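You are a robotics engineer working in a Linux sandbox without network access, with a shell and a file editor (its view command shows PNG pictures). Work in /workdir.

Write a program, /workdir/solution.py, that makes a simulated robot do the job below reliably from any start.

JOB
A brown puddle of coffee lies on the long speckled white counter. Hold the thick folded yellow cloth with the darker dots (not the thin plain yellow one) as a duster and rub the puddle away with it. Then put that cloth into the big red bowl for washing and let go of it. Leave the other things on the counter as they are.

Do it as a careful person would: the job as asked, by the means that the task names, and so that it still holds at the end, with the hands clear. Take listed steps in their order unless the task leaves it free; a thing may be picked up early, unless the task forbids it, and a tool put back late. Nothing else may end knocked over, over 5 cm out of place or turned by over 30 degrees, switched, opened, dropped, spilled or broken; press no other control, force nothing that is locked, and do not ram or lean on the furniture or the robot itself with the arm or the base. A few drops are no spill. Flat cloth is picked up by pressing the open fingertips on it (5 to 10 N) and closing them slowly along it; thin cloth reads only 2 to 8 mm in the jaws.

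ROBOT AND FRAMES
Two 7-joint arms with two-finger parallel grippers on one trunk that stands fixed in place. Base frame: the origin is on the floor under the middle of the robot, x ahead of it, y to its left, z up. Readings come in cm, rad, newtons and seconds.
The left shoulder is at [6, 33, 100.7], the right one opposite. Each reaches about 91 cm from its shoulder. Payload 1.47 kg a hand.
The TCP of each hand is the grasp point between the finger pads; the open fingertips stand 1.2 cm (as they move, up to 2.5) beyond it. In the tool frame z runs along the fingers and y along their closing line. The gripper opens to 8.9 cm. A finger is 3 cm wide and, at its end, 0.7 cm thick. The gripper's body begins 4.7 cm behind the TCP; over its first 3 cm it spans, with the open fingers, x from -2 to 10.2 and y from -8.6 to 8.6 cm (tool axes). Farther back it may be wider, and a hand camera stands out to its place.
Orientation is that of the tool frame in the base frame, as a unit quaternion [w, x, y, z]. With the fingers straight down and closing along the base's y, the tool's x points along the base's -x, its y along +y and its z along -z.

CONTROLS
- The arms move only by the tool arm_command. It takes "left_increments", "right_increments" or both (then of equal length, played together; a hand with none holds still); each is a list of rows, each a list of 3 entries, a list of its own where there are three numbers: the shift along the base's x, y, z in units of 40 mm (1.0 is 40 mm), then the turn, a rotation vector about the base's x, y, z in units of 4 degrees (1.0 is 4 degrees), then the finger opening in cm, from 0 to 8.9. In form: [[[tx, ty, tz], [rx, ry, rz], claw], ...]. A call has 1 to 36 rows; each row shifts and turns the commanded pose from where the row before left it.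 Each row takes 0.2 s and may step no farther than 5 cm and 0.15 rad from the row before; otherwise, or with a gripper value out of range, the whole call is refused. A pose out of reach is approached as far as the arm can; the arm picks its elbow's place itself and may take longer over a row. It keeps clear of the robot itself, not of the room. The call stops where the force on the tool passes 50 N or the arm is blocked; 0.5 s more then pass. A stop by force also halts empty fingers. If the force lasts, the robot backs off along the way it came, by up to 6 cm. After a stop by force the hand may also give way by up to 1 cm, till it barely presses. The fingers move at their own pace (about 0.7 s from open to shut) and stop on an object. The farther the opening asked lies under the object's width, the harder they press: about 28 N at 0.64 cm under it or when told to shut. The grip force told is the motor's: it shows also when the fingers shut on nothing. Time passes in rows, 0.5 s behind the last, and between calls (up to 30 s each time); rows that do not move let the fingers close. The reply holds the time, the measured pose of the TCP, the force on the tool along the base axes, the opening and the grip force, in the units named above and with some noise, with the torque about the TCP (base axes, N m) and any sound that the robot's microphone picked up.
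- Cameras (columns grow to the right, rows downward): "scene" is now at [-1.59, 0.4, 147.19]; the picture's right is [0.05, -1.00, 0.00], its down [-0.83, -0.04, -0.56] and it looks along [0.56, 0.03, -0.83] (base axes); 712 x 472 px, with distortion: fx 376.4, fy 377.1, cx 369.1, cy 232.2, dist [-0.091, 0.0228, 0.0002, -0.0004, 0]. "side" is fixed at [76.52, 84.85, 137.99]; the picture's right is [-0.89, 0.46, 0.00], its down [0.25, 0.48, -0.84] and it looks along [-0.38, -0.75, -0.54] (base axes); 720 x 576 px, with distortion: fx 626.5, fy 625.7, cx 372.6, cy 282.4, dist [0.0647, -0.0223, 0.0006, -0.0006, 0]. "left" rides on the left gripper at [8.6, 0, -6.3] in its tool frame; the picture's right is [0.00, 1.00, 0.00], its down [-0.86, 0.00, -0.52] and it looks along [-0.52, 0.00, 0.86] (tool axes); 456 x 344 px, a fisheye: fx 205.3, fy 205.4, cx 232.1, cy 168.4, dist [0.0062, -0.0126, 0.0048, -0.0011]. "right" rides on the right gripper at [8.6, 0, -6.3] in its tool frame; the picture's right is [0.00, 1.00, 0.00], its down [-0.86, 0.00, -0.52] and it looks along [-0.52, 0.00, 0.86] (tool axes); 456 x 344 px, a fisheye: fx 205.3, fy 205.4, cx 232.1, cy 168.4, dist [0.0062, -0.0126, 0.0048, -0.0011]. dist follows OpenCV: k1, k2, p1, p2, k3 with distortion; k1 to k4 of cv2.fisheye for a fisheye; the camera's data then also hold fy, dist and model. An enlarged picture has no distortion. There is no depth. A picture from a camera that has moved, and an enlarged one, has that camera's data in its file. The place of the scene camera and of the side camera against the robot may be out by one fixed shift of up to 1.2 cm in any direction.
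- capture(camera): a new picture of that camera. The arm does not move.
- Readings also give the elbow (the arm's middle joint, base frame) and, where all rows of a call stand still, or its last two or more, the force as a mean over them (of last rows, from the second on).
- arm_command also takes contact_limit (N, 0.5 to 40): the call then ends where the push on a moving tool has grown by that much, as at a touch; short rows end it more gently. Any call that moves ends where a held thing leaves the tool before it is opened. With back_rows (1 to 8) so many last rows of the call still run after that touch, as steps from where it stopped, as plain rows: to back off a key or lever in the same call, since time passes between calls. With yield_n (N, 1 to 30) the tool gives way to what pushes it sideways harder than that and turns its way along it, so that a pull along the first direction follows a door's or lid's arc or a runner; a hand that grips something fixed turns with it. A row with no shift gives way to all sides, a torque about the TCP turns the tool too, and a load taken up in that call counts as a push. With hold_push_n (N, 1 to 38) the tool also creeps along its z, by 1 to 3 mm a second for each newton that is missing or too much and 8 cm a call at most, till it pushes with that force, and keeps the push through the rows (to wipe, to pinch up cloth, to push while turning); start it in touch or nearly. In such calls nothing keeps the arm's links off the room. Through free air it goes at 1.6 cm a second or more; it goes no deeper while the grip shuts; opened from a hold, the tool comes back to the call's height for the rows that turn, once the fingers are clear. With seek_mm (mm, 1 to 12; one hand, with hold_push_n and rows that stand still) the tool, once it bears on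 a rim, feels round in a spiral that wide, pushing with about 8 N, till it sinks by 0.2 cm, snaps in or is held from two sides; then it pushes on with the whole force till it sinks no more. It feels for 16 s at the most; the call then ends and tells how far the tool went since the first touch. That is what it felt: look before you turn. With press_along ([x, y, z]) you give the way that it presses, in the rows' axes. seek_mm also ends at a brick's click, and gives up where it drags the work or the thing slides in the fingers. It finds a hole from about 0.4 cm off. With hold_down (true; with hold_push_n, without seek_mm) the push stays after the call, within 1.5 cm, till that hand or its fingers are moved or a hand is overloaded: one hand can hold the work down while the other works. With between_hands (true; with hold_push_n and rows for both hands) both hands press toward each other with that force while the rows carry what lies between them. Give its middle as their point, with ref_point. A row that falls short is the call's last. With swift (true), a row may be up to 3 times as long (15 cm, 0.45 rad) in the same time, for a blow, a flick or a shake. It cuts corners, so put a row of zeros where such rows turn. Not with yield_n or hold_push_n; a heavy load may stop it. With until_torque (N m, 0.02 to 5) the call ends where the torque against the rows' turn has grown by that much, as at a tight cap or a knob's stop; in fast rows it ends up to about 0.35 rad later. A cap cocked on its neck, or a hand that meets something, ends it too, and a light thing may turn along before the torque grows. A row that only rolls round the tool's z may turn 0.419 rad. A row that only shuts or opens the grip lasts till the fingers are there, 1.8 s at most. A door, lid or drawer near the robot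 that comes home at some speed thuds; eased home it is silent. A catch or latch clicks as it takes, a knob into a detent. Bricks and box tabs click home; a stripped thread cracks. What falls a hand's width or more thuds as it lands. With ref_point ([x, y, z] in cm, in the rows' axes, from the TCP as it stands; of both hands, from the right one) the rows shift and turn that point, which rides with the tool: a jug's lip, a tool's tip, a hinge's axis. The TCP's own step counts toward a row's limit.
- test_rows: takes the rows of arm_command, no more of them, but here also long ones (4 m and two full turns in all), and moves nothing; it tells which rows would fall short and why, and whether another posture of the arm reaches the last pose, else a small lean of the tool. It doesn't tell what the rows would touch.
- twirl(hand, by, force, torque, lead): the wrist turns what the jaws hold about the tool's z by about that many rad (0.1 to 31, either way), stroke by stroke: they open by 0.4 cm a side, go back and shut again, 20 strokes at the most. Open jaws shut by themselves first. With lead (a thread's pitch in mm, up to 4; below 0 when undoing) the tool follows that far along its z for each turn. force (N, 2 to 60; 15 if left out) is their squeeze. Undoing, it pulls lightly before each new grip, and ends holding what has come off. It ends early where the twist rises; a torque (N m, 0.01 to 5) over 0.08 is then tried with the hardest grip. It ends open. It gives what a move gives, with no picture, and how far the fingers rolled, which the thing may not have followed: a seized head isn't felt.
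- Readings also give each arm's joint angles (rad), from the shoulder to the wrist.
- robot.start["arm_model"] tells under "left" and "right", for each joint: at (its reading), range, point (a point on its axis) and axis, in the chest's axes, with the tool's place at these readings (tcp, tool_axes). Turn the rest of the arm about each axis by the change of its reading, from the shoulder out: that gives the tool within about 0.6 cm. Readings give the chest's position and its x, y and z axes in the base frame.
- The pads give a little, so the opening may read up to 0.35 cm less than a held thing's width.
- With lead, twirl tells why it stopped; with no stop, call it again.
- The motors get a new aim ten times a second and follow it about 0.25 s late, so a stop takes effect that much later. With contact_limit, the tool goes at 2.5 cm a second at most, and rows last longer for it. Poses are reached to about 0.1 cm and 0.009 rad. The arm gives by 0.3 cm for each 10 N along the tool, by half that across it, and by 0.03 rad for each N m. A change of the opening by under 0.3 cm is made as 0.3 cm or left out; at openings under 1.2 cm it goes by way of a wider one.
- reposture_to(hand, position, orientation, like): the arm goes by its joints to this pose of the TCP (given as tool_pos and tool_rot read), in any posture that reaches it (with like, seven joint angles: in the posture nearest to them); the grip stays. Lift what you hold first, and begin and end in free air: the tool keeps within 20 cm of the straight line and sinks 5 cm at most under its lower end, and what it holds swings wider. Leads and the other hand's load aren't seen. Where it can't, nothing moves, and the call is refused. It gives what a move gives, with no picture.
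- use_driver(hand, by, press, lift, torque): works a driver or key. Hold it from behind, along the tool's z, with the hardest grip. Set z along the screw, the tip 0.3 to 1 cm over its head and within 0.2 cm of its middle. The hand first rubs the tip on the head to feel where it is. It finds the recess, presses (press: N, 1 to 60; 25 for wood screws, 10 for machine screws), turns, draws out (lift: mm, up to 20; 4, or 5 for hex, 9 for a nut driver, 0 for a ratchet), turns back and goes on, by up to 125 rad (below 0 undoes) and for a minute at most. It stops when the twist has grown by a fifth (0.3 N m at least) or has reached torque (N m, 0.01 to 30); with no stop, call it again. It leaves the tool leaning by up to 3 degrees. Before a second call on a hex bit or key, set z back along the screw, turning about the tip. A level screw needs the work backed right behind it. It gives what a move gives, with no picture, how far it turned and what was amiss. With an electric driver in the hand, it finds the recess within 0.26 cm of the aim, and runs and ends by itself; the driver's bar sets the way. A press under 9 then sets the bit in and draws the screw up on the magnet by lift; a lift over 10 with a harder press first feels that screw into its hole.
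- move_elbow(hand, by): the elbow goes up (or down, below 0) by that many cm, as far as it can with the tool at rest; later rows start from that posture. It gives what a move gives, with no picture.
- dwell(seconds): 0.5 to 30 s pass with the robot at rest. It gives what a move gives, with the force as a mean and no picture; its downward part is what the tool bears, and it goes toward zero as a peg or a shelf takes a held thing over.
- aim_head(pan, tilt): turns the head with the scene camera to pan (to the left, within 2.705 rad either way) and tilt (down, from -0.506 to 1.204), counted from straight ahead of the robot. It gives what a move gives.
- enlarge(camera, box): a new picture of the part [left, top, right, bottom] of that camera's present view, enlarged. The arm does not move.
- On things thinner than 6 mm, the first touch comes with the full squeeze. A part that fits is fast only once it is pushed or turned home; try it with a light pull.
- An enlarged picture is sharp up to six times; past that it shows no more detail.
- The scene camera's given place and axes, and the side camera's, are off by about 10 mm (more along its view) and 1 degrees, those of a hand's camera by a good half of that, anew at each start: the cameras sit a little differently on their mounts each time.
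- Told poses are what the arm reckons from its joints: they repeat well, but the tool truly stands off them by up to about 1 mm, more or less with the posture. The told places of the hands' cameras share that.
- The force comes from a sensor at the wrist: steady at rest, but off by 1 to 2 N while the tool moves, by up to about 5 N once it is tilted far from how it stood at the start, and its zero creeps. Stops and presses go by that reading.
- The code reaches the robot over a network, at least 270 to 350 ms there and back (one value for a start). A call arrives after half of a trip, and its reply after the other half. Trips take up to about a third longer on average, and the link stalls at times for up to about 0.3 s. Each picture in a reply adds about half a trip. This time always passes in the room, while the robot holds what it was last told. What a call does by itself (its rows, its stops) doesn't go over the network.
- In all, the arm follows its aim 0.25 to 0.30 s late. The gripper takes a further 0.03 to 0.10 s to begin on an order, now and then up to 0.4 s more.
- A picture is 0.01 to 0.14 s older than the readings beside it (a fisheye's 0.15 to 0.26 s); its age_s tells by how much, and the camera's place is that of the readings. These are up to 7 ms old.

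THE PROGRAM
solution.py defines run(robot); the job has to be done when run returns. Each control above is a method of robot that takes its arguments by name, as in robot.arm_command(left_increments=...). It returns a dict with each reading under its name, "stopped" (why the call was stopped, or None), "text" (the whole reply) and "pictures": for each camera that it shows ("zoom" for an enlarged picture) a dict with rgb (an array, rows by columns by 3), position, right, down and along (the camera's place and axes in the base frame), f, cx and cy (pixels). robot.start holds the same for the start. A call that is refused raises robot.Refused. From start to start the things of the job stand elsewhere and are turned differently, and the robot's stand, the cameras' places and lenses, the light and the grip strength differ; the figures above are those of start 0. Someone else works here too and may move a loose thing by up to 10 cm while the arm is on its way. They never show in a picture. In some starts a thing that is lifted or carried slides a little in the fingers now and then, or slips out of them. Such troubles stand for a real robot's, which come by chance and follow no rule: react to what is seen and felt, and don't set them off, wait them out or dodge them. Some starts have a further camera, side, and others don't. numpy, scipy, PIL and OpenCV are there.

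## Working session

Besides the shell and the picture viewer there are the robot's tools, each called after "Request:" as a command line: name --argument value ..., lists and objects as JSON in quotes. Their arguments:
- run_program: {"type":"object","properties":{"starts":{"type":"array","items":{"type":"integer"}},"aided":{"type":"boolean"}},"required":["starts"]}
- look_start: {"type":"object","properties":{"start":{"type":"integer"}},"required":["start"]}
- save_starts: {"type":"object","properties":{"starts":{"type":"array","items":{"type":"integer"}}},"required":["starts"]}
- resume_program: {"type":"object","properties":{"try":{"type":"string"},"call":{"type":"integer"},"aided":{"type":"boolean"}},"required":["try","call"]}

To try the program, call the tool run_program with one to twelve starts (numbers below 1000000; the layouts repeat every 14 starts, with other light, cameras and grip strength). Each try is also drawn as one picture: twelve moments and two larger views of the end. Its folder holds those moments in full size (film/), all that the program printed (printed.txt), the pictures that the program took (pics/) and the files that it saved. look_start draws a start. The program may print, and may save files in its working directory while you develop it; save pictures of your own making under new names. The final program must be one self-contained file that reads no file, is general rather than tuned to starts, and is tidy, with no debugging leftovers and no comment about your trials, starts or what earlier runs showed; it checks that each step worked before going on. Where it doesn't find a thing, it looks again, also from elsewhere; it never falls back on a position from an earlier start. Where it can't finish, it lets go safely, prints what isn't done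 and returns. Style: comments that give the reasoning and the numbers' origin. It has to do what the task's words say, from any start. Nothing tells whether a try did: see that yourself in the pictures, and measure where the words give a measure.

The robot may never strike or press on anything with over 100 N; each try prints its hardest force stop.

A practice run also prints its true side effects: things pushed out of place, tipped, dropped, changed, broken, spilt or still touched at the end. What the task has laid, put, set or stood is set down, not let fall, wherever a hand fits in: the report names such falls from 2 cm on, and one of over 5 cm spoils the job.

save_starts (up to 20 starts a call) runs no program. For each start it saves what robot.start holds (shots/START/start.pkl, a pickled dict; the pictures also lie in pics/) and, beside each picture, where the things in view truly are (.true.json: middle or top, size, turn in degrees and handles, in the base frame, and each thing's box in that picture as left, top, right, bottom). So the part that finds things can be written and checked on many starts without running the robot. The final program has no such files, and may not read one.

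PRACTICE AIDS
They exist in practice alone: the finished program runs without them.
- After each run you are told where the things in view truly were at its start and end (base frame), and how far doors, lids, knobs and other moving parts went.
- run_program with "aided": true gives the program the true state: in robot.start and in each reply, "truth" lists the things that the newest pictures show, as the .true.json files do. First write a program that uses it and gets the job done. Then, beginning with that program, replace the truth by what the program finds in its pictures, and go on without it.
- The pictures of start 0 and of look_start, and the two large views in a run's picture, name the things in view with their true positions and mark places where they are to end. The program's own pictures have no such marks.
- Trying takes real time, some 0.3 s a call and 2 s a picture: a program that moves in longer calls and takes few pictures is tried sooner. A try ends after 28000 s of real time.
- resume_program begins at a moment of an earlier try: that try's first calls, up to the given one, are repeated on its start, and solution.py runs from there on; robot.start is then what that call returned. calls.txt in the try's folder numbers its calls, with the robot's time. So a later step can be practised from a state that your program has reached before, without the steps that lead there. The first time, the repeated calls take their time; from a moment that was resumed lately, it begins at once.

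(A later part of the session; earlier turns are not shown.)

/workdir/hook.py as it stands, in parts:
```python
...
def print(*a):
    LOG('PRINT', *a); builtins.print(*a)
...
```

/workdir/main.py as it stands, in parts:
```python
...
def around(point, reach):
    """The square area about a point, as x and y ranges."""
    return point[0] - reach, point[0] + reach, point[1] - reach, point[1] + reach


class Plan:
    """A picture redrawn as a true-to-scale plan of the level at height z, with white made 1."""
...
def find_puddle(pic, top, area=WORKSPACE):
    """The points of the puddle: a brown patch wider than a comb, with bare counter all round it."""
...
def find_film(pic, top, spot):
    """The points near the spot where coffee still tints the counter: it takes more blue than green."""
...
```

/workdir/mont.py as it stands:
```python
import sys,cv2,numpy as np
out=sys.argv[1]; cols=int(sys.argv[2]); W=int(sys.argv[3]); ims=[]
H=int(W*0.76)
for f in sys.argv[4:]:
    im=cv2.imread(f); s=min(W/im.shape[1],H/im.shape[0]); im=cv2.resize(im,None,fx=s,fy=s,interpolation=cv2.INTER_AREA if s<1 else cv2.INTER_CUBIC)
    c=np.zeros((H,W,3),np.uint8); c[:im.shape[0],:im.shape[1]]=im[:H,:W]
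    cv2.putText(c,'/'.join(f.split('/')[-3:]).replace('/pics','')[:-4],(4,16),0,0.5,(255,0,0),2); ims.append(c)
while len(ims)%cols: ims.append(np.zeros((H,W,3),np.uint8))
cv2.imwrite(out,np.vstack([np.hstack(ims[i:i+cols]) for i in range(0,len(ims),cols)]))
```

Request:
run_program --starts '[42007,42008,42009,42010,42011,42012,42013]'

```text
start 42007: the program ran to its end; ended at 121 s after 52 calls; force stops 0; side effects: none; picture: runs/043_start42007/film.png
truly, at the start (base frame, cm): folded cleaning cloth middle [51.2, -28.6, 81.0], turned -23.0 degrees; drip bowl middle [52.0, 25.8, 84.5], turned 72.0 degrees; worn toothbrush head middle [75.8, 13.0, 99.2], turned -90.0 degrees; fabric plasters box middle [70.1, -6.9, 85.0], turned -89.0 degrees
truly, at the end (base frame, cm): folded cleaning cloth middle [52.8, 25.2, 85.1], turned -89.0 degrees; drip bowl middle [52.7, 24.9, 84.5], turned 67.0 degrees; comb middle [71.0, -46.5, 80.2], turned -92.0 degrees; bangle middle [72.0, -28.8, 80.8], turned 180.0 degrees; toothbrush middle [77.8, -39.6, 80.8], turned -88.0 degrees; folded glasses middle [74.0, -18.0, 82.1], turned -100.0 degrees; wax warmer dial middle [83.4, -57.0, 84.5], turned to -0.0 degrees (shut 0.0, open 180.0); ultraviolet steriliser start button middle [87.9, -37.5, 83.3], slid to -0.0 (shut 0.0, open 0.3); fabric plasters box middle [70.1, -6.9, 85.0], turned -89.0 degrees; wax pot middle [74.5, -68.5, 83.1], turned -90.0 degrees; wax pot handle middle [79.7, -68.5, 85.6], turned to -90.0 degrees (shut -90.0, open 90.0); worn toothbrush head middle [75.8, 13.0, 99.2], turned -90.0 degrees; ultrasonic cleaner start button middle [85.3, -14.5, 85.5], slid to -0.0 (shut 0.0, open 0.3); ultraviolet steriliser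 lid middle [95.7, -34.0, 86.3], turned to -0.0 degrees (shut 0.0, open 105.0)
truly, parts that move: ultraviolet steriliser start button slides from 0 (shut) to 3 (open) mm: -0 at the start, -0 to -0 on the way, -0 at the end; ultrasonic cleaner start button slides from 0 (shut) to 3 (open) mm: -0 at the start, -0 to -0 on the way, -0 at the end; wax warmer dial turns from 0 (shut) to 180 (open) degrees: -0 at the start, -0 to -0 on the way, -0 at the end; counter top middle drawer slides from 0 (shut) to 550 (open) mm: 0 at the start, 0 to 0 on the way, 0 at the end; counter top right drawer slides from 0 (shut) to 550 (open) mm: 0 at the start, 0 to 0 on the way, 0 at the end; electric toothbrush button slides from 0 (shut) to 3 (open) mm: -0 at the start, -0 to -0 on the way, -0 at the end; wax pot handle turns from -90 (shut) to 90 (open) degrees: -90 at the start, -90 to -90 on the way, -90 at the end; ultraviolet steriliser lid turns from 0 (shut) to 105 (open) degrees: -0 at the start, -0 to -0 on the way, -0 at the end

start 42008: the program ran to its end; ended at 128 s after 60 calls; force stops 0; side effects: none; picture: runs/043_start42008/film.png
truly, at the start (base frame, cm): folded cleaning cloth middle [44.5, -40.6, 81.0], turned -168.0 degrees; drip bowl middle [45.2, 21.5, 84.5], turned -85.0 degrees; worn toothbrush head middle [70.8, 13.0, 99.2], turned -90.0 degrees; electric toothbrush button middle [69.3, 13.0, 89.0], slid to -0.0 (shut 0.0, open 0.3); fabric plasters box middle [65.1, -6.9, 85.0], turned -89.0 degrees; measuring jug middle [67.4, 0.2, 85.8], turned 20.0 degrees; electric toothbrush middle [71.0, 13.0, 87.8], turned -90.0 degrees; rechargeable battery middle [68.5, 20.0, 82.4], turned -90.0 degrees
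truly, at the end (base frame, cm): folded cleaning cloth middle [46.3, 20.9, 84.9], turned 93.0 degrees; drip bowl middle [46.2, 20.9, 84.5], turned -88.0 degrees; comb middle [66.0, -46.5, 80.2], turned -92.0 degrees; bangle middle [67.0, -28.8, 80.8], turned 180.0 degrees; toothbrush middle [72.8, -39.6, 80.8], turned -88.0 degrees; worn toothbrush head middle [70.8, 13.0, 99.2], turned -90.0 degrees; folded glasses middle [69.0, -18.0, 82.1], turned -100.0 degrees; wax warmer dial middle [78.4, -57.0, 84.5], turned to -0.0 degrees (shut 0.0, open 180.0); ultraviolet steriliser start button middle [82.9, -37.5, 83.3], slid to -0.0 (shut 0.0, open 0.3); electric toothbrush button middle [69.3, 13.0, 89.0], slid to -0.0 (shut 0.0, open 0.3); fabric plasters box middle [65.1, -6.9, 85.0], turned -89.0 degrees; measuring jug middle [67.4, 0.2, 85.8], turned 20.0 degrees; electric toothbrush middle [71.0, 13.0, 87.8], turned -90.0 degrees; wax pot middle [69.5, -68.5, 83.1], turned -90.0 degrees; wax pot handle middle [74.7, -68.5, 85.6], turned to -90.0 degrees (shut -90.0, open 90.0); ultraviolet steriliser lid middle [90.7, -34.0, 86.3], turned to -0.0 degrees (shut 0.0, open 105.0)
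truly, parts that move: electric toothbrush button slides from 0 (shut) to 3 (open) mm: -0 at the start, -0 to -0 on the way, -0 at the end; wax warmer dial turns from 0 (shut) to 180 (open) degrees: -0 at the start, -0 to -0 on the way, -0 at the end; wax pot handle turns from -90 (shut) to 90 (open) degrees: -90 at the start, -90 to -90 on the way, -90 at the end; ultraviolet steriliser start button slides from 0 (shut) to 3 (open) mm: -0 at the start, -0 to -0 on the way, -0 at the end; counter top right drawer slides from 0 (shut) to 550 (open) mm: 0 at the start, 0 to 0 on the way, 0 at the end; counter top middle drawer slides from 0 (shut) to 550 (open) mm: 0 at the start, 0 to 0 on the way, 0 at the end; ultrasonic cleaner start button slides from 0 (shut) to 3 (open) mm: -0 at the start, -0 to -0 on the way, -0 at the end; ultraviolet steriliser lid turns from 0 (shut) to 105 (open) degrees: -0 at the start, -0 to -0 on the way, -0 at the end

start 42009: the program ran to its end; ended at 136 s after 54 calls; force stops 0; side effects: none; picture: runs/043_start42009/film.png
truly, at the start (base frame, cm): folded cleaning cloth middle [53.5, -52.5, 81.0], turned -80.0 degrees; drip bowl middle [51.4, 40.6, 84.5], turned -85.0 degrees; worn toothbrush head middle [75.8, 8.0, 99.2], turned -90.0 degrees
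truly, at the end (base frame, cm): folded cleaning cloth middle [52.1, 41.1, 83.4], turned -175.0 degrees; drip bowl middle [51.5, 40.2, 84.5], turned -85.0 degrees; comb middle [71.0, -51.5, 80.2], turned -92.0 degrees; bangle middle [72.0, -33.8, 80.8], turned 180.0 degrees; toothbrush middle [77.8, -44.6, 80.8], turned -88.0 degrees; folded glasses middle [74.0, -23.0, 82.1], turned -100.0 degrees; wax warmer dial middle [83.4, -62.0, 84.5], turned to -0.0 degrees (shut 0.0, open 180.0); ultraviolet steriliser start button middle [87.9, -42.5, 83.3], slid to -0.0 (shut 0.0, open 0.3); wax pot middle [74.5, -73.5, 83.1], turned -90.0 degrees; worn toothbrush head middle [75.8, 8.0, 99.2], turned -90.0 degrees; wax pot handle middle [79.7, -73.5, 85.6], turned to -90.0 degrees (shut -90.0, open 90.0); fabric plasters box middle [70.1, -11.9, 85.0], turned -89.0 degrees; ultrasonic cleaner start button middle [85.3, -19.5, 85.5], slid to -0.0 (shut 0.0, open 0.3); ultraviolet steriliser lid middle [95.7, -39.0, 86.3], turned to -0.0 degrees (shut 0.0, open 105.0)
truly, parts that move: wax pot handle turns from -90 (shut) to 90 (open) degrees: -90 at the start, -90 to -90 on the way, -90 at the end; wax warmer dial turns from 0 (shut) to 180 (open) degrees: -0 at the start, -0 to -0 on the way, -0 at the end; counter top right drawer slides from 0 (shut) to 550 (open) mm: 0 at the start, 0 to 0 on the way, 0 at the end; ultraviolet steriliser start button slides from 0 (shut) to 3 (open) mm: -0 at the start, -0 to -0 on the way, -0 at the end; roller heater switch turns from -9 (shut) to 9 (open) degrees: -9 at the start, -9 to -9 on the way, -9 at the end; counter top middle drawer slides from 0 (shut) to 550 (open) mm: 0 at the start, 0 to 0 on the way, 0 at the end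; ultrasonic cleaner start button slides from 0 (shut) to 3 (open) mm: -0 at the start, -0 to -0 on the way, -0 at the end; electric toothbrush button slides from 0 (shut) to 3 (open) mm: -0 at the start, -0 to -0 on the way, -0 at the end

start 42010: the program ran to its end; ended at 119 s after 52 calls; force stops 0; side effects: none; picture: runs/043_start42010/film.png
truly, at the start (base frame, cm): folded cleaning cloth middle [49.5, -26.7, 81.0], turned -166.0 degrees; drip bowl middle [53.8, 28.2, 84.5], turned -178.0 degrees; worn toothbrush head middle [75.8, 13.0, 99.2], turned -90.0 degrees
truly, at the end (base frame, cm): folded cleaning cloth middle [53.5, 29.2, 85.8], turned 90.0 degrees; drip bowl middle [53.8, 28.2, 84.5], turned -178.0 degrees; comb middle [71.0, -46.5, 80.2], turned -92.0 degrees; bangle middle [72.0, -28.8, 80.8], turned 180.0 degrees; toothbrush middle [77.8, -39.6, 80.8], turned -88.0 degrees; folded glasses middle [74.0, -18.0, 82.1], turned -100.0 degrees; ultraviolet steriliser start button middle [87.9, -37.5, 83.3], slid to -0.0 (shut 0.0, open 0.3); wax warmer dial middle [83.4, -57.0, 84.5], turned to -0.0 degrees (shut 0.0, open 180.0); fabric plasters box middle [70.1, -6.9, 85.0], turned -89.0 degrees; wax pot middle [74.5, -68.5, 83.1], turned -90.0 degrees; wax pot handle middle [79.7, -68.5, 85.6], turned to -90.0 degrees (shut -90.0, open 90.0); ultrasonic cleaner start button middle [85.3, -14.5, 85.5], slid to -0.0 (shut 0.0, open 0.3); ultraviolet steriliser lid middle [95.7, -34.0, 86.3], turned to -0.0 degrees (shut 0.0, open 105.0); worn toothbrush head middle [75.8, 13.0, 99.2], turned -90.0 degrees; ultraviolet steriliser middle [93.9, -34.0, 82.3], turned -90.0 degrees
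truly, parts that move: ultrasonic cleaner start button slides from 0 (shut) to 3 (open) mm: -0 at the start, -0 to -0 on the way, -0 at the end; wax warmer dial turns from 0 (shut) to 180 (open) degrees: -0 at the start, -0 to -0 on the way, -0 at the end; counter top middle drawer slides from 0 (shut) to 550 (open) mm: 0 at the start, 0 to 0 on the way, 0 at the end; electric toothbrush button slides from 0 (shut) to 3 (open) mm: -0 at the start, -0 to -0 on the way, -0 at the end; wax pot handle turns from -90 (shut) to 90 (open) degrees: -90 at the start, -90 to -90 on the way, -90 at the end; ultraviolet steriliser lid turns from 0 (shut) to 105 (open) degrees: -0 at the start, -0 to -0 on the way, -0 at the end; ultraviolet steriliser start button slides from 0 (shut) to 3 (open) mm: -0 at the start, -0 to -0 on the way, -0 at the end; powder compact lid turns from 0 (shut) to 115 (open) degrees: -0 at the start, -0 to -0 on the way, -0 at the end

start 42011: the program ran to its end; ended at 144 s after 60 calls; force stops 0; side effects: none; picture: runs/043_start42011/film.png
truly, at the start (base frame, cm): folded cleaning cloth middle [53.0, -39.0, 81.0], turned -143.0 degrees; drip bowl middle [52.0, 36.5, 84.5], turned -83.0 degrees; worn toothbrush head middle [75.8, 13.0, 99.2], turned -90.0 degrees
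truly, at the end (base frame, cm): folded cleaning cloth middle [51.4, 35.9, 84.2], turned 86.0 degrees; drip bowl middle [51.7, 36.1, 84.5], turned -82.0 degrees; comb middle [71.0, -46.5, 80.2], turned -92.0 degrees; bangle middle [72.0, -28.8, 80.8], turned 180.0 degrees; toothbrush middle [77.8, -39.6, 80.8], turned -88.0 degrees; folded glasses middle [74.0, -18.0, 82.1], turned -100.0 degrees; ultraviolet steriliser start button middle [87.9, -37.5, 83.3], slid to -0.0 (shut 0.0, open 0.3); wax warmer dial middle [83.4, -57.0, 84.5], turned to -0.0 degrees (shut 0.0, open 180.0); fabric plasters box middle [70.1, -6.9, 85.0], turned -89.0 degrees; wax pot middle [74.5, -68.5, 83.1], turned -90.0 degrees; wax pot handle middle [79.7, -68.5, 85.6], turned to -90.0 degrees (shut -90.0, open 90.0); worn toothbrush head middle [75.8, 13.0, 99.2], turned -90.0 degrees; ultrasonic cleaner start button middle [85.3, -14.5, 85.5], slid to -0.0 (shut 0.0, open 0.3); ultraviolet steriliser lid middle [95.7, -34.0, 86.3], turned to -0.0 degrees (shut 0.0, open 105.0); ultraviolet steriliser middle [93.9, -34.0, 82.3], turned -90.0 degrees
truly, parts that move: wax warmer dial turns from 0 (shut) to 180 (open) degrees: -0 at the start, -0 to -0 on the way, -0 at the end; ultraviolet steriliser start button slides from 0 (shut) to 3 (open) mm: -0 at the start, -0 to -0 on the way, -0 at the end; wax pot handle turns from -90 (shut) to 90 (open) degrees: -90 at the start, -90 to -90 on the way, -90 at the end; ultrasonic cleaner start button slides from 0 (shut) to 3 (open) mm: -0 at the start, -0 to -0 on the way, -0 at the end; counter top right drawer slides from 0 (shut) to 550 (open) mm: 0 at the start, 0 to 0 on the way, 0 at the end; ultraviolet steriliser lid turns from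 0 (shut) to 105 (open) degrees: -0 at the start, -0 to -0 on the way, -0 at the end; counter top middle drawer slides from 0 (shut) to 550 (open) mm: 0 at the start, 0 to 0 on the way, 0 at the end; electric toothbrush button slides from 0 (shut) to 3 (open) mm: -0 at the start, -0 to -0 on the way, -0 at the end

start 42012: the program ran to its end; ended at 119 s after 52 calls; force stops 0; side effects: none; picture: runs/043_start42012/film.png
truly, at the start (base frame, cm): folded cleaning cloth middle [44.6, -27.2, 81.0], turned 66.0 degrees; drip bowl middle [49.0, 23.0, 84.5], turned 180.0 degrees; worn toothbrush head middle [70.8, 13.0, 99.2], turned -90.0 degrees; fabric plasters box middle [65.1, -6.9, 85.0], turned -89.0 degrees; electric toothbrush button middle [69.3, 13.0, 89.0], slid to -0.0 (shut 0.0, open 0.3); folded glasses middle [69.0, -18.0, 82.1], turned -100.0 degrees; bangle middle [67.0, -28.8, 80.8], turned 180.0 degrees; electric toothbrush middle [71.0, 13.0, 87.8], turned -90.0 degrees; measuring jug middle [67.4, 0.2, 85.8], turned 20.0 degrees; rechargeable battery middle [68.5, 20.0, 82.4], turned -90.0 degrees
truly, at the end (base frame, cm): folded cleaning cloth middle [48.5, 22.7, 83.4], turned -11.0 degrees; drip bowl middle [49.1, 22.9, 84.5], turned 179.0 degrees; comb middle [66.0, -46.5, 80.2], turned -92.0 degrees; bangle middle [67.0, -28.8, 80.8], turned 180.0 degrees; toothbrush middle [72.8, -39.6, 80.8], turned -88.0 degrees; worn toothbrush head middle [70.8, 13.0, 99.2], turned -90.0 degrees; folded glasses middle [69.0, -18.0, 82.1], turned -100.0 degrees; wax warmer dial middle [78.4, -57.0, 84.5], turned to -0.0 degrees (shut 0.0, open 180.0); ultraviolet steriliser start button middle [82.9, -37.5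, 83.3], slid to -0.0 (shut 0.0, open 0.3); electric toothbrush button middle [69.3, 13.0, 89.0], slid to -0.0 (shut 0.0, open 0.3); wax pot middle [69.5, -68.5, 83.1], turned -90.0 degrees; fabric plasters box middle [65.1, -6.9, 85.0], turned -89.0 degrees; electric toothbrush middle [71.0, 13.0, 87.8], turned -90.0 degrees; wax pot handle middle [74.7, -68.5, 85.6], turned to -90.0 degrees (shut -90.0, open 90.0); measuring jug middle [67.4, 0.2, 85.8], turned 20.0 degrees; rechargeable battery middle [68.5, 20.0, 82.4], turned -90.0 degrees
truly, parts that move: electric toothbrush button slides from 0 (shut) to 3 (open) mm: -0 at the start, -0 to -0 on the way, -0 at the end; ultraviolet steriliser start button slides from 0 (shut) to 3 (open) mm: -0 at the start, -0 to -0 on the way, -0 at the end; ultrasonic cleaner start button slides from 0 (shut) to 3 (open) mm: -0 at the start, -0 to -0 on the way, -0 at the end; wax warmer dial turns from 0 (shut) to 180 (open) degrees: -0 at the start, -0 to -0 on the way, -0 at the end; counter top middle drawer slides from 0 (shut) to 550 (open) mm: 0 at the start, 0 to 0 on the way, 0 at the end; wax pot handle turns from -90 (shut) to 90 (open) degrees: -90 at the start, -90 to -90 on the way, -90 at the end; ultraviolet steriliser lid turns from 0 (shut) to 105 (open) degrees: -0 at the start, -0 to -0 on the way, -0 at the end; powder compact lid turns from 0 (shut) to 115 (open) degrees: -0 at the start, -0 to -0 on the way, -0 at the end

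start 42013: the program ran to its end; ended at 121 s after 52 calls; force stops 0; side effects: none; picture: runs/043_start42013/film.png
truly, at the start (base frame, cm): folded cleaning cloth middle [48.7, -32.5, 81.0], turned -6.0 degrees; drip bowl middle [54.0, 18.0, 84.5], turned 180.0 degrees; worn toothbrush head middle [75.8, 8.0, 99.2], turned -90.0 degrees
truly, at the end (base frame, cm): folded cleaning cloth middle [54.2, 19.6, 84.3], turned -92.0 degrees; drip bowl middle [54.0, 18.0, 84.5], turned 180.0 degrees; comb middle [71.0, -51.5, 80.2], turned -92.0 degrees; bangle middle [72.0, -33.8, 80.8], turned 180.0 degrees; toothbrush middle [77.8, -44.6, 80.8], turned -88.0 degrees; folded glasses middle [74.0, -23.0, 82.1], turned -100.0 degrees; wax warmer dial middle [83.4, -62.0, 84.5], turned to -0.0 degrees (shut 0.0, open 180.0); ultraviolet steriliser start button middle [87.9, -42.5, 83.3], slid to -0.0 (shut 0.0, open 0.3); wax pot middle [74.5, -73.5, 83.1], turned -90.0 degrees; fabric plasters box middle [70.1, -11.9, 85.0], turned -89.0 degrees; ultrasonic cleaner start button middle [85.3, -19.5, 85.5], slid to -0.0 (shut 0.0, open 0.3); worn toothbrush head middle [75.8, 8.0, 99.2], turned -90.0 degrees; ultraviolet steriliser lid middle [95.7, -39.0, 86.3], turned to -0.0 degrees (shut 0.0, open 105.0); ultraviolet steriliser middle [93.9, -39.0, 82.3], turned -90.0 degrees
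truly, parts that move: ultrasonic cleaner start button slides from 0 (shut) to 3 (open) mm: -0 at the start, -0 to -0 on the way, -0 at the end; counter top middle drawer slides from 0 (shut) to 550 (open) mm: 0 at the start, 0 to 0 on the way, 0 at the end; electric toothbrush button slides from 0 (shut) to 3 (open) mm: -0 at the start, -0 to -0 on the way, -0 at the end; wax warmer dial turns from 0 (shut) to 180 (open) degrees: -0 at the start, -0 to -0 on the way, -0 at the end; wax pot handle turns from -90 (shut) to 90 (open) degrees: -90 at the start, -90 to -90 on the way, -90 at the end; ultraviolet steriliser lid turns from 0 (shut) to 105 (open) degrees: -0 at the start, -0 to -0 on the way, -0 at the end; ultraviolet steriliser start button slides from 0 (shut) to 3 (open) mm: -0 at the start, -0 to -0 on the way, -0 at the end; powder compact lid turns from 0 (shut) to 115 (open) degrees: -0 at the start, -0 to -0 on the way, -0 at the end
```

```bash
cd /workdir && python3 mont.py v/a.png 4 470 $(for d in runs/042_* runs/043_*; do ls $d/film/11_*; done) && cat runs/04[23]_*/printed.txt | wc -c && python3 - <<'E'
# the puddle's place before and after rubbing, redrawn from the program's own hand-camera pictures
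import glob, json, numpy as np, cv2
from PIL import Image
import main as m
def load(f):
    p=json.load(open(f[:-4]+'.json')); p={k:(np.array(v) if isinstance(v,list) else v) for k,v in p.items()}
    p['rgb']=np.array(Image.open(f).convert('RGB')); return p
rows=[]
for d in sorted(glob.glob('runs/04[23]_*')):
    fs=sorted(glob.glob(d+'/pics/*_right.png'))
    first=next(p for p in map(load,fs) if m.find_puddle(p,80) is not None); c=m.find_puddle(first,80).mean(0)
    last=load(fs[-1])
    ims=[cv2.resize((m.Plan(p,80,m.around(c,12)).rgb*200).clip(0,255).astype(np.uint8)[::-1,::-1],(180,180)) for p in (first,last)]
    rows.append(np.vstack(ims)); print(d[-5:], 'film cells', len(m.find_film(last,80,c)))
Image.fromarray(np.vstack([np.hstack(rows[:7]),np.hstack(rows[7:])])).save('v/b.png')
E
md5sum solution.py runs/043_start42013/solution.py
```

```text
0
42000 film cells 0
42001 film cells 0
42002 film cells 0
42003 film cells 0
42004 film cells 0
42005 film cells 0
42006 film cells 0
42007 film cells 0
42008 film cells 0
42009 film cells 0
42010 film cells 0
42011 film cells 0
42012 film cells 0
42013 film cells 0
58f1801883a2e27f46cfe4e1b5dfedd6  solution.py
58f1801883a2e27f46cfe4e1b5dfedd6  runs/043_start42013/solution.py
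```

View /workdir/v/a.png

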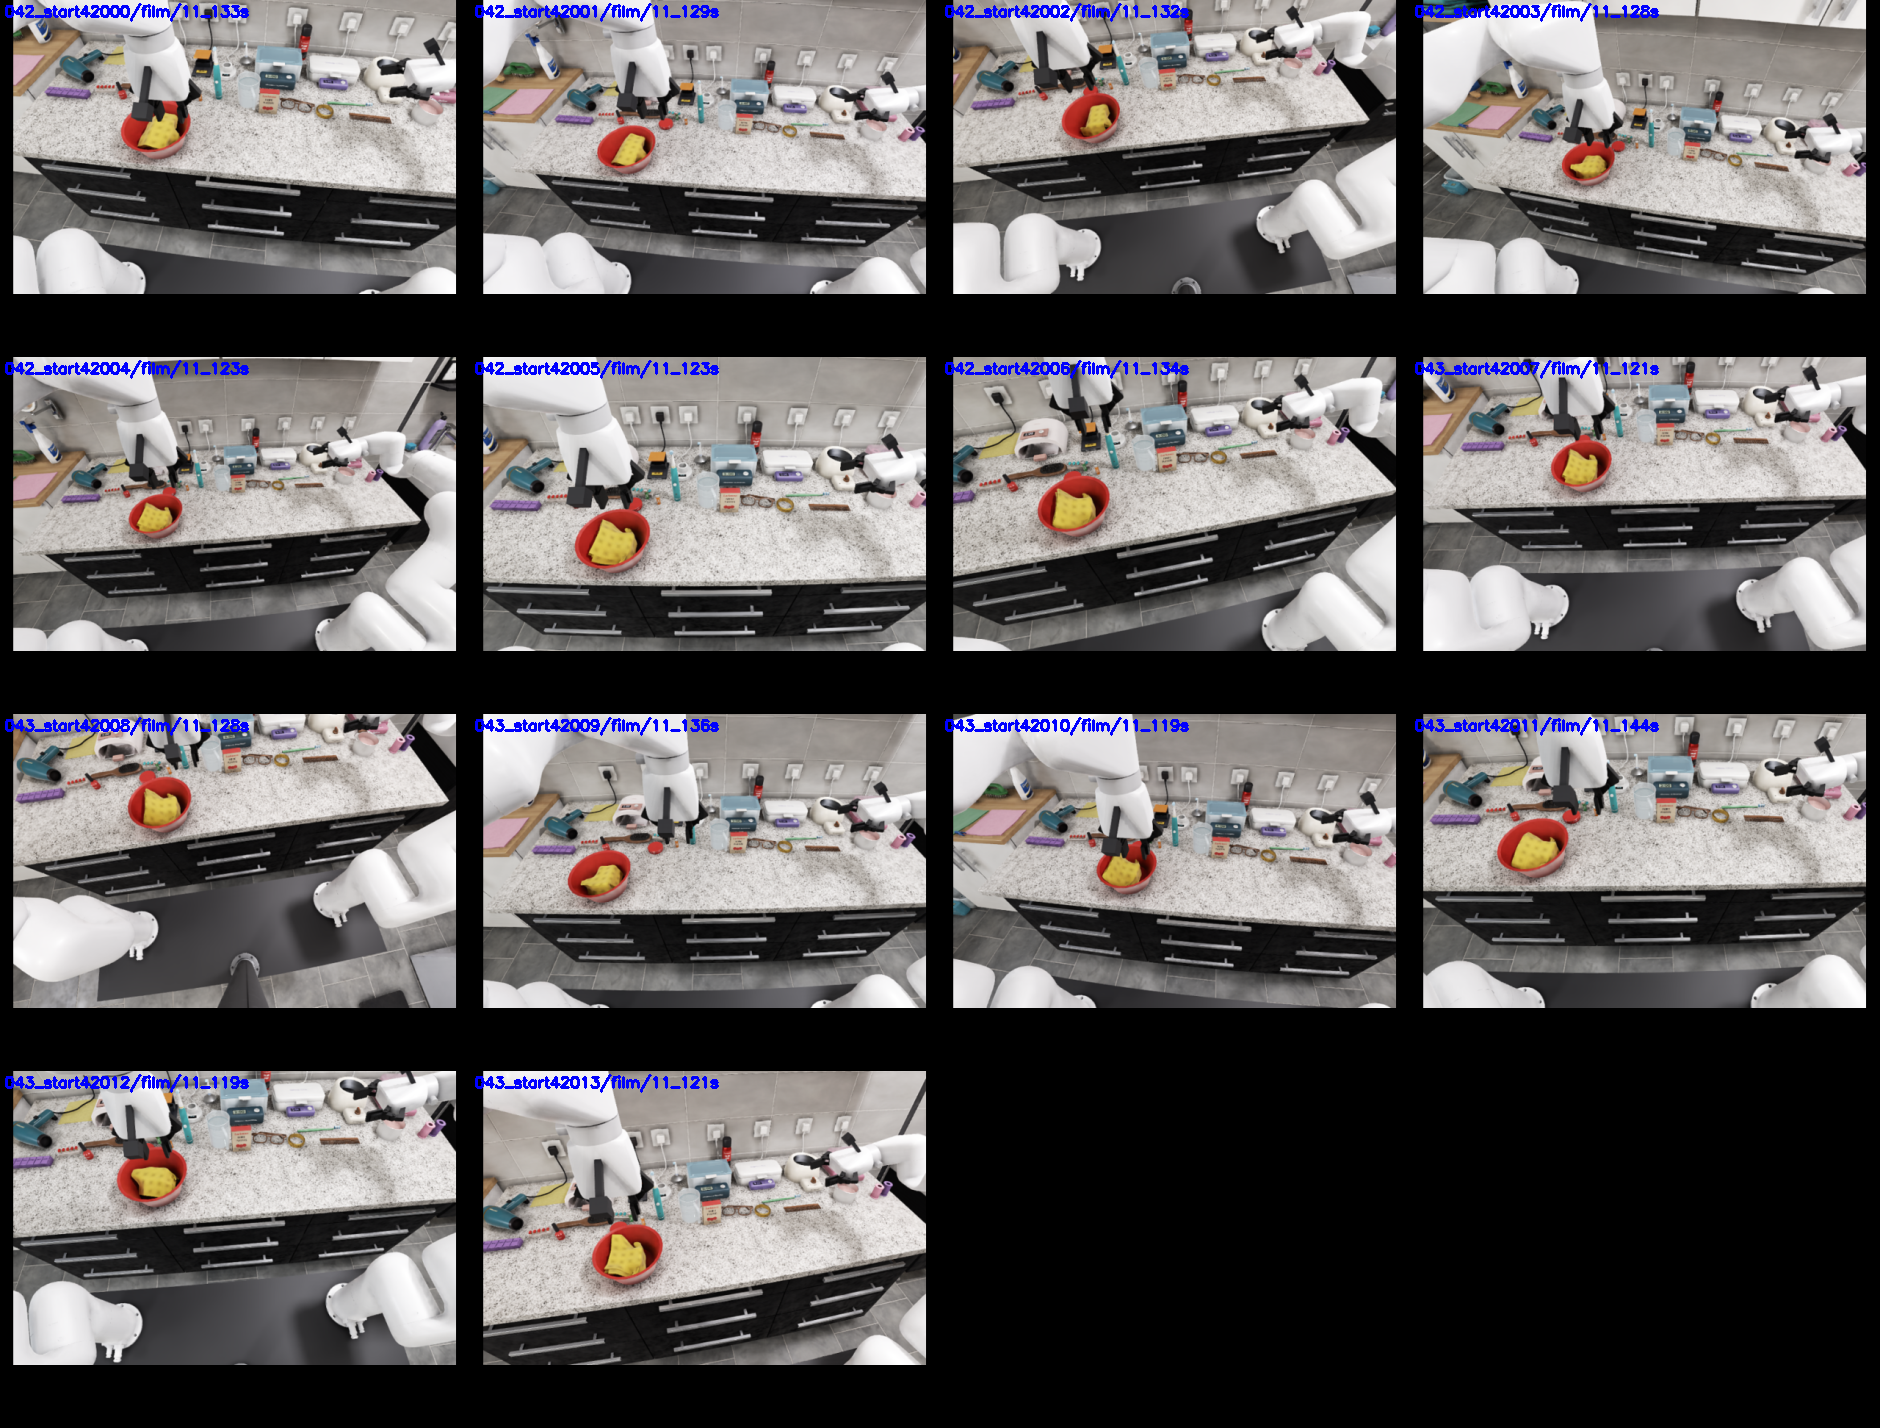

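View /workdir/v/b.png

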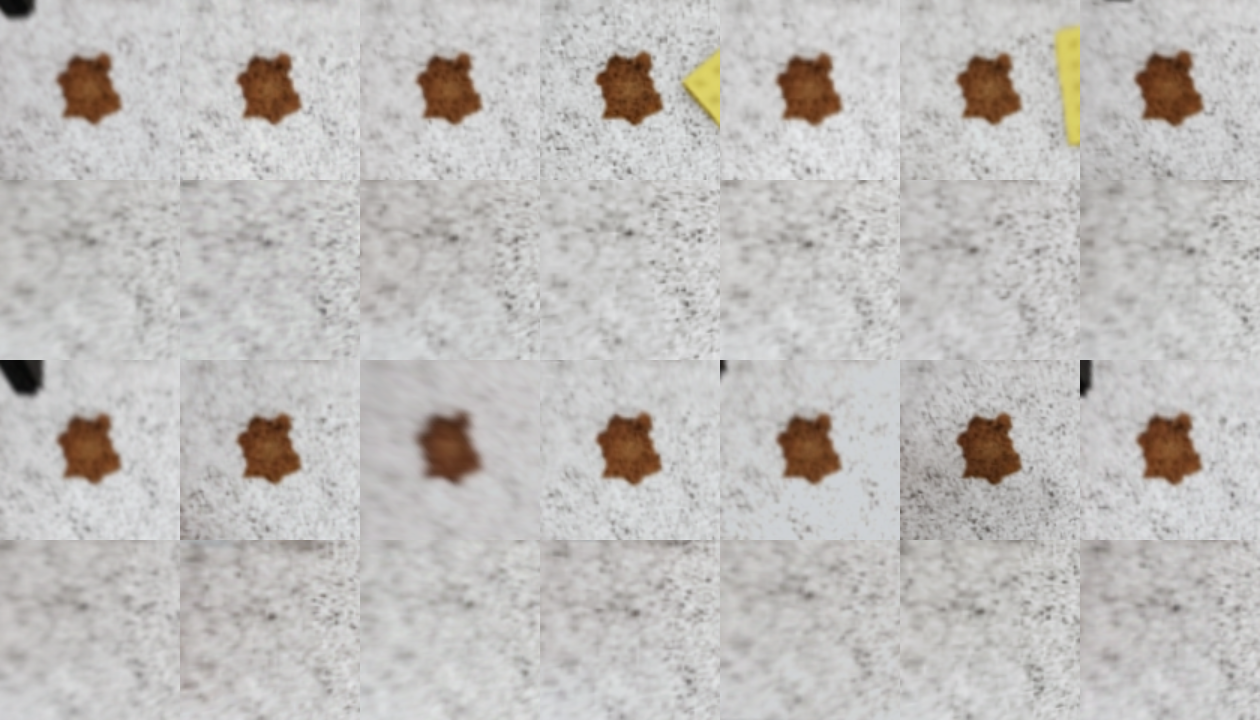

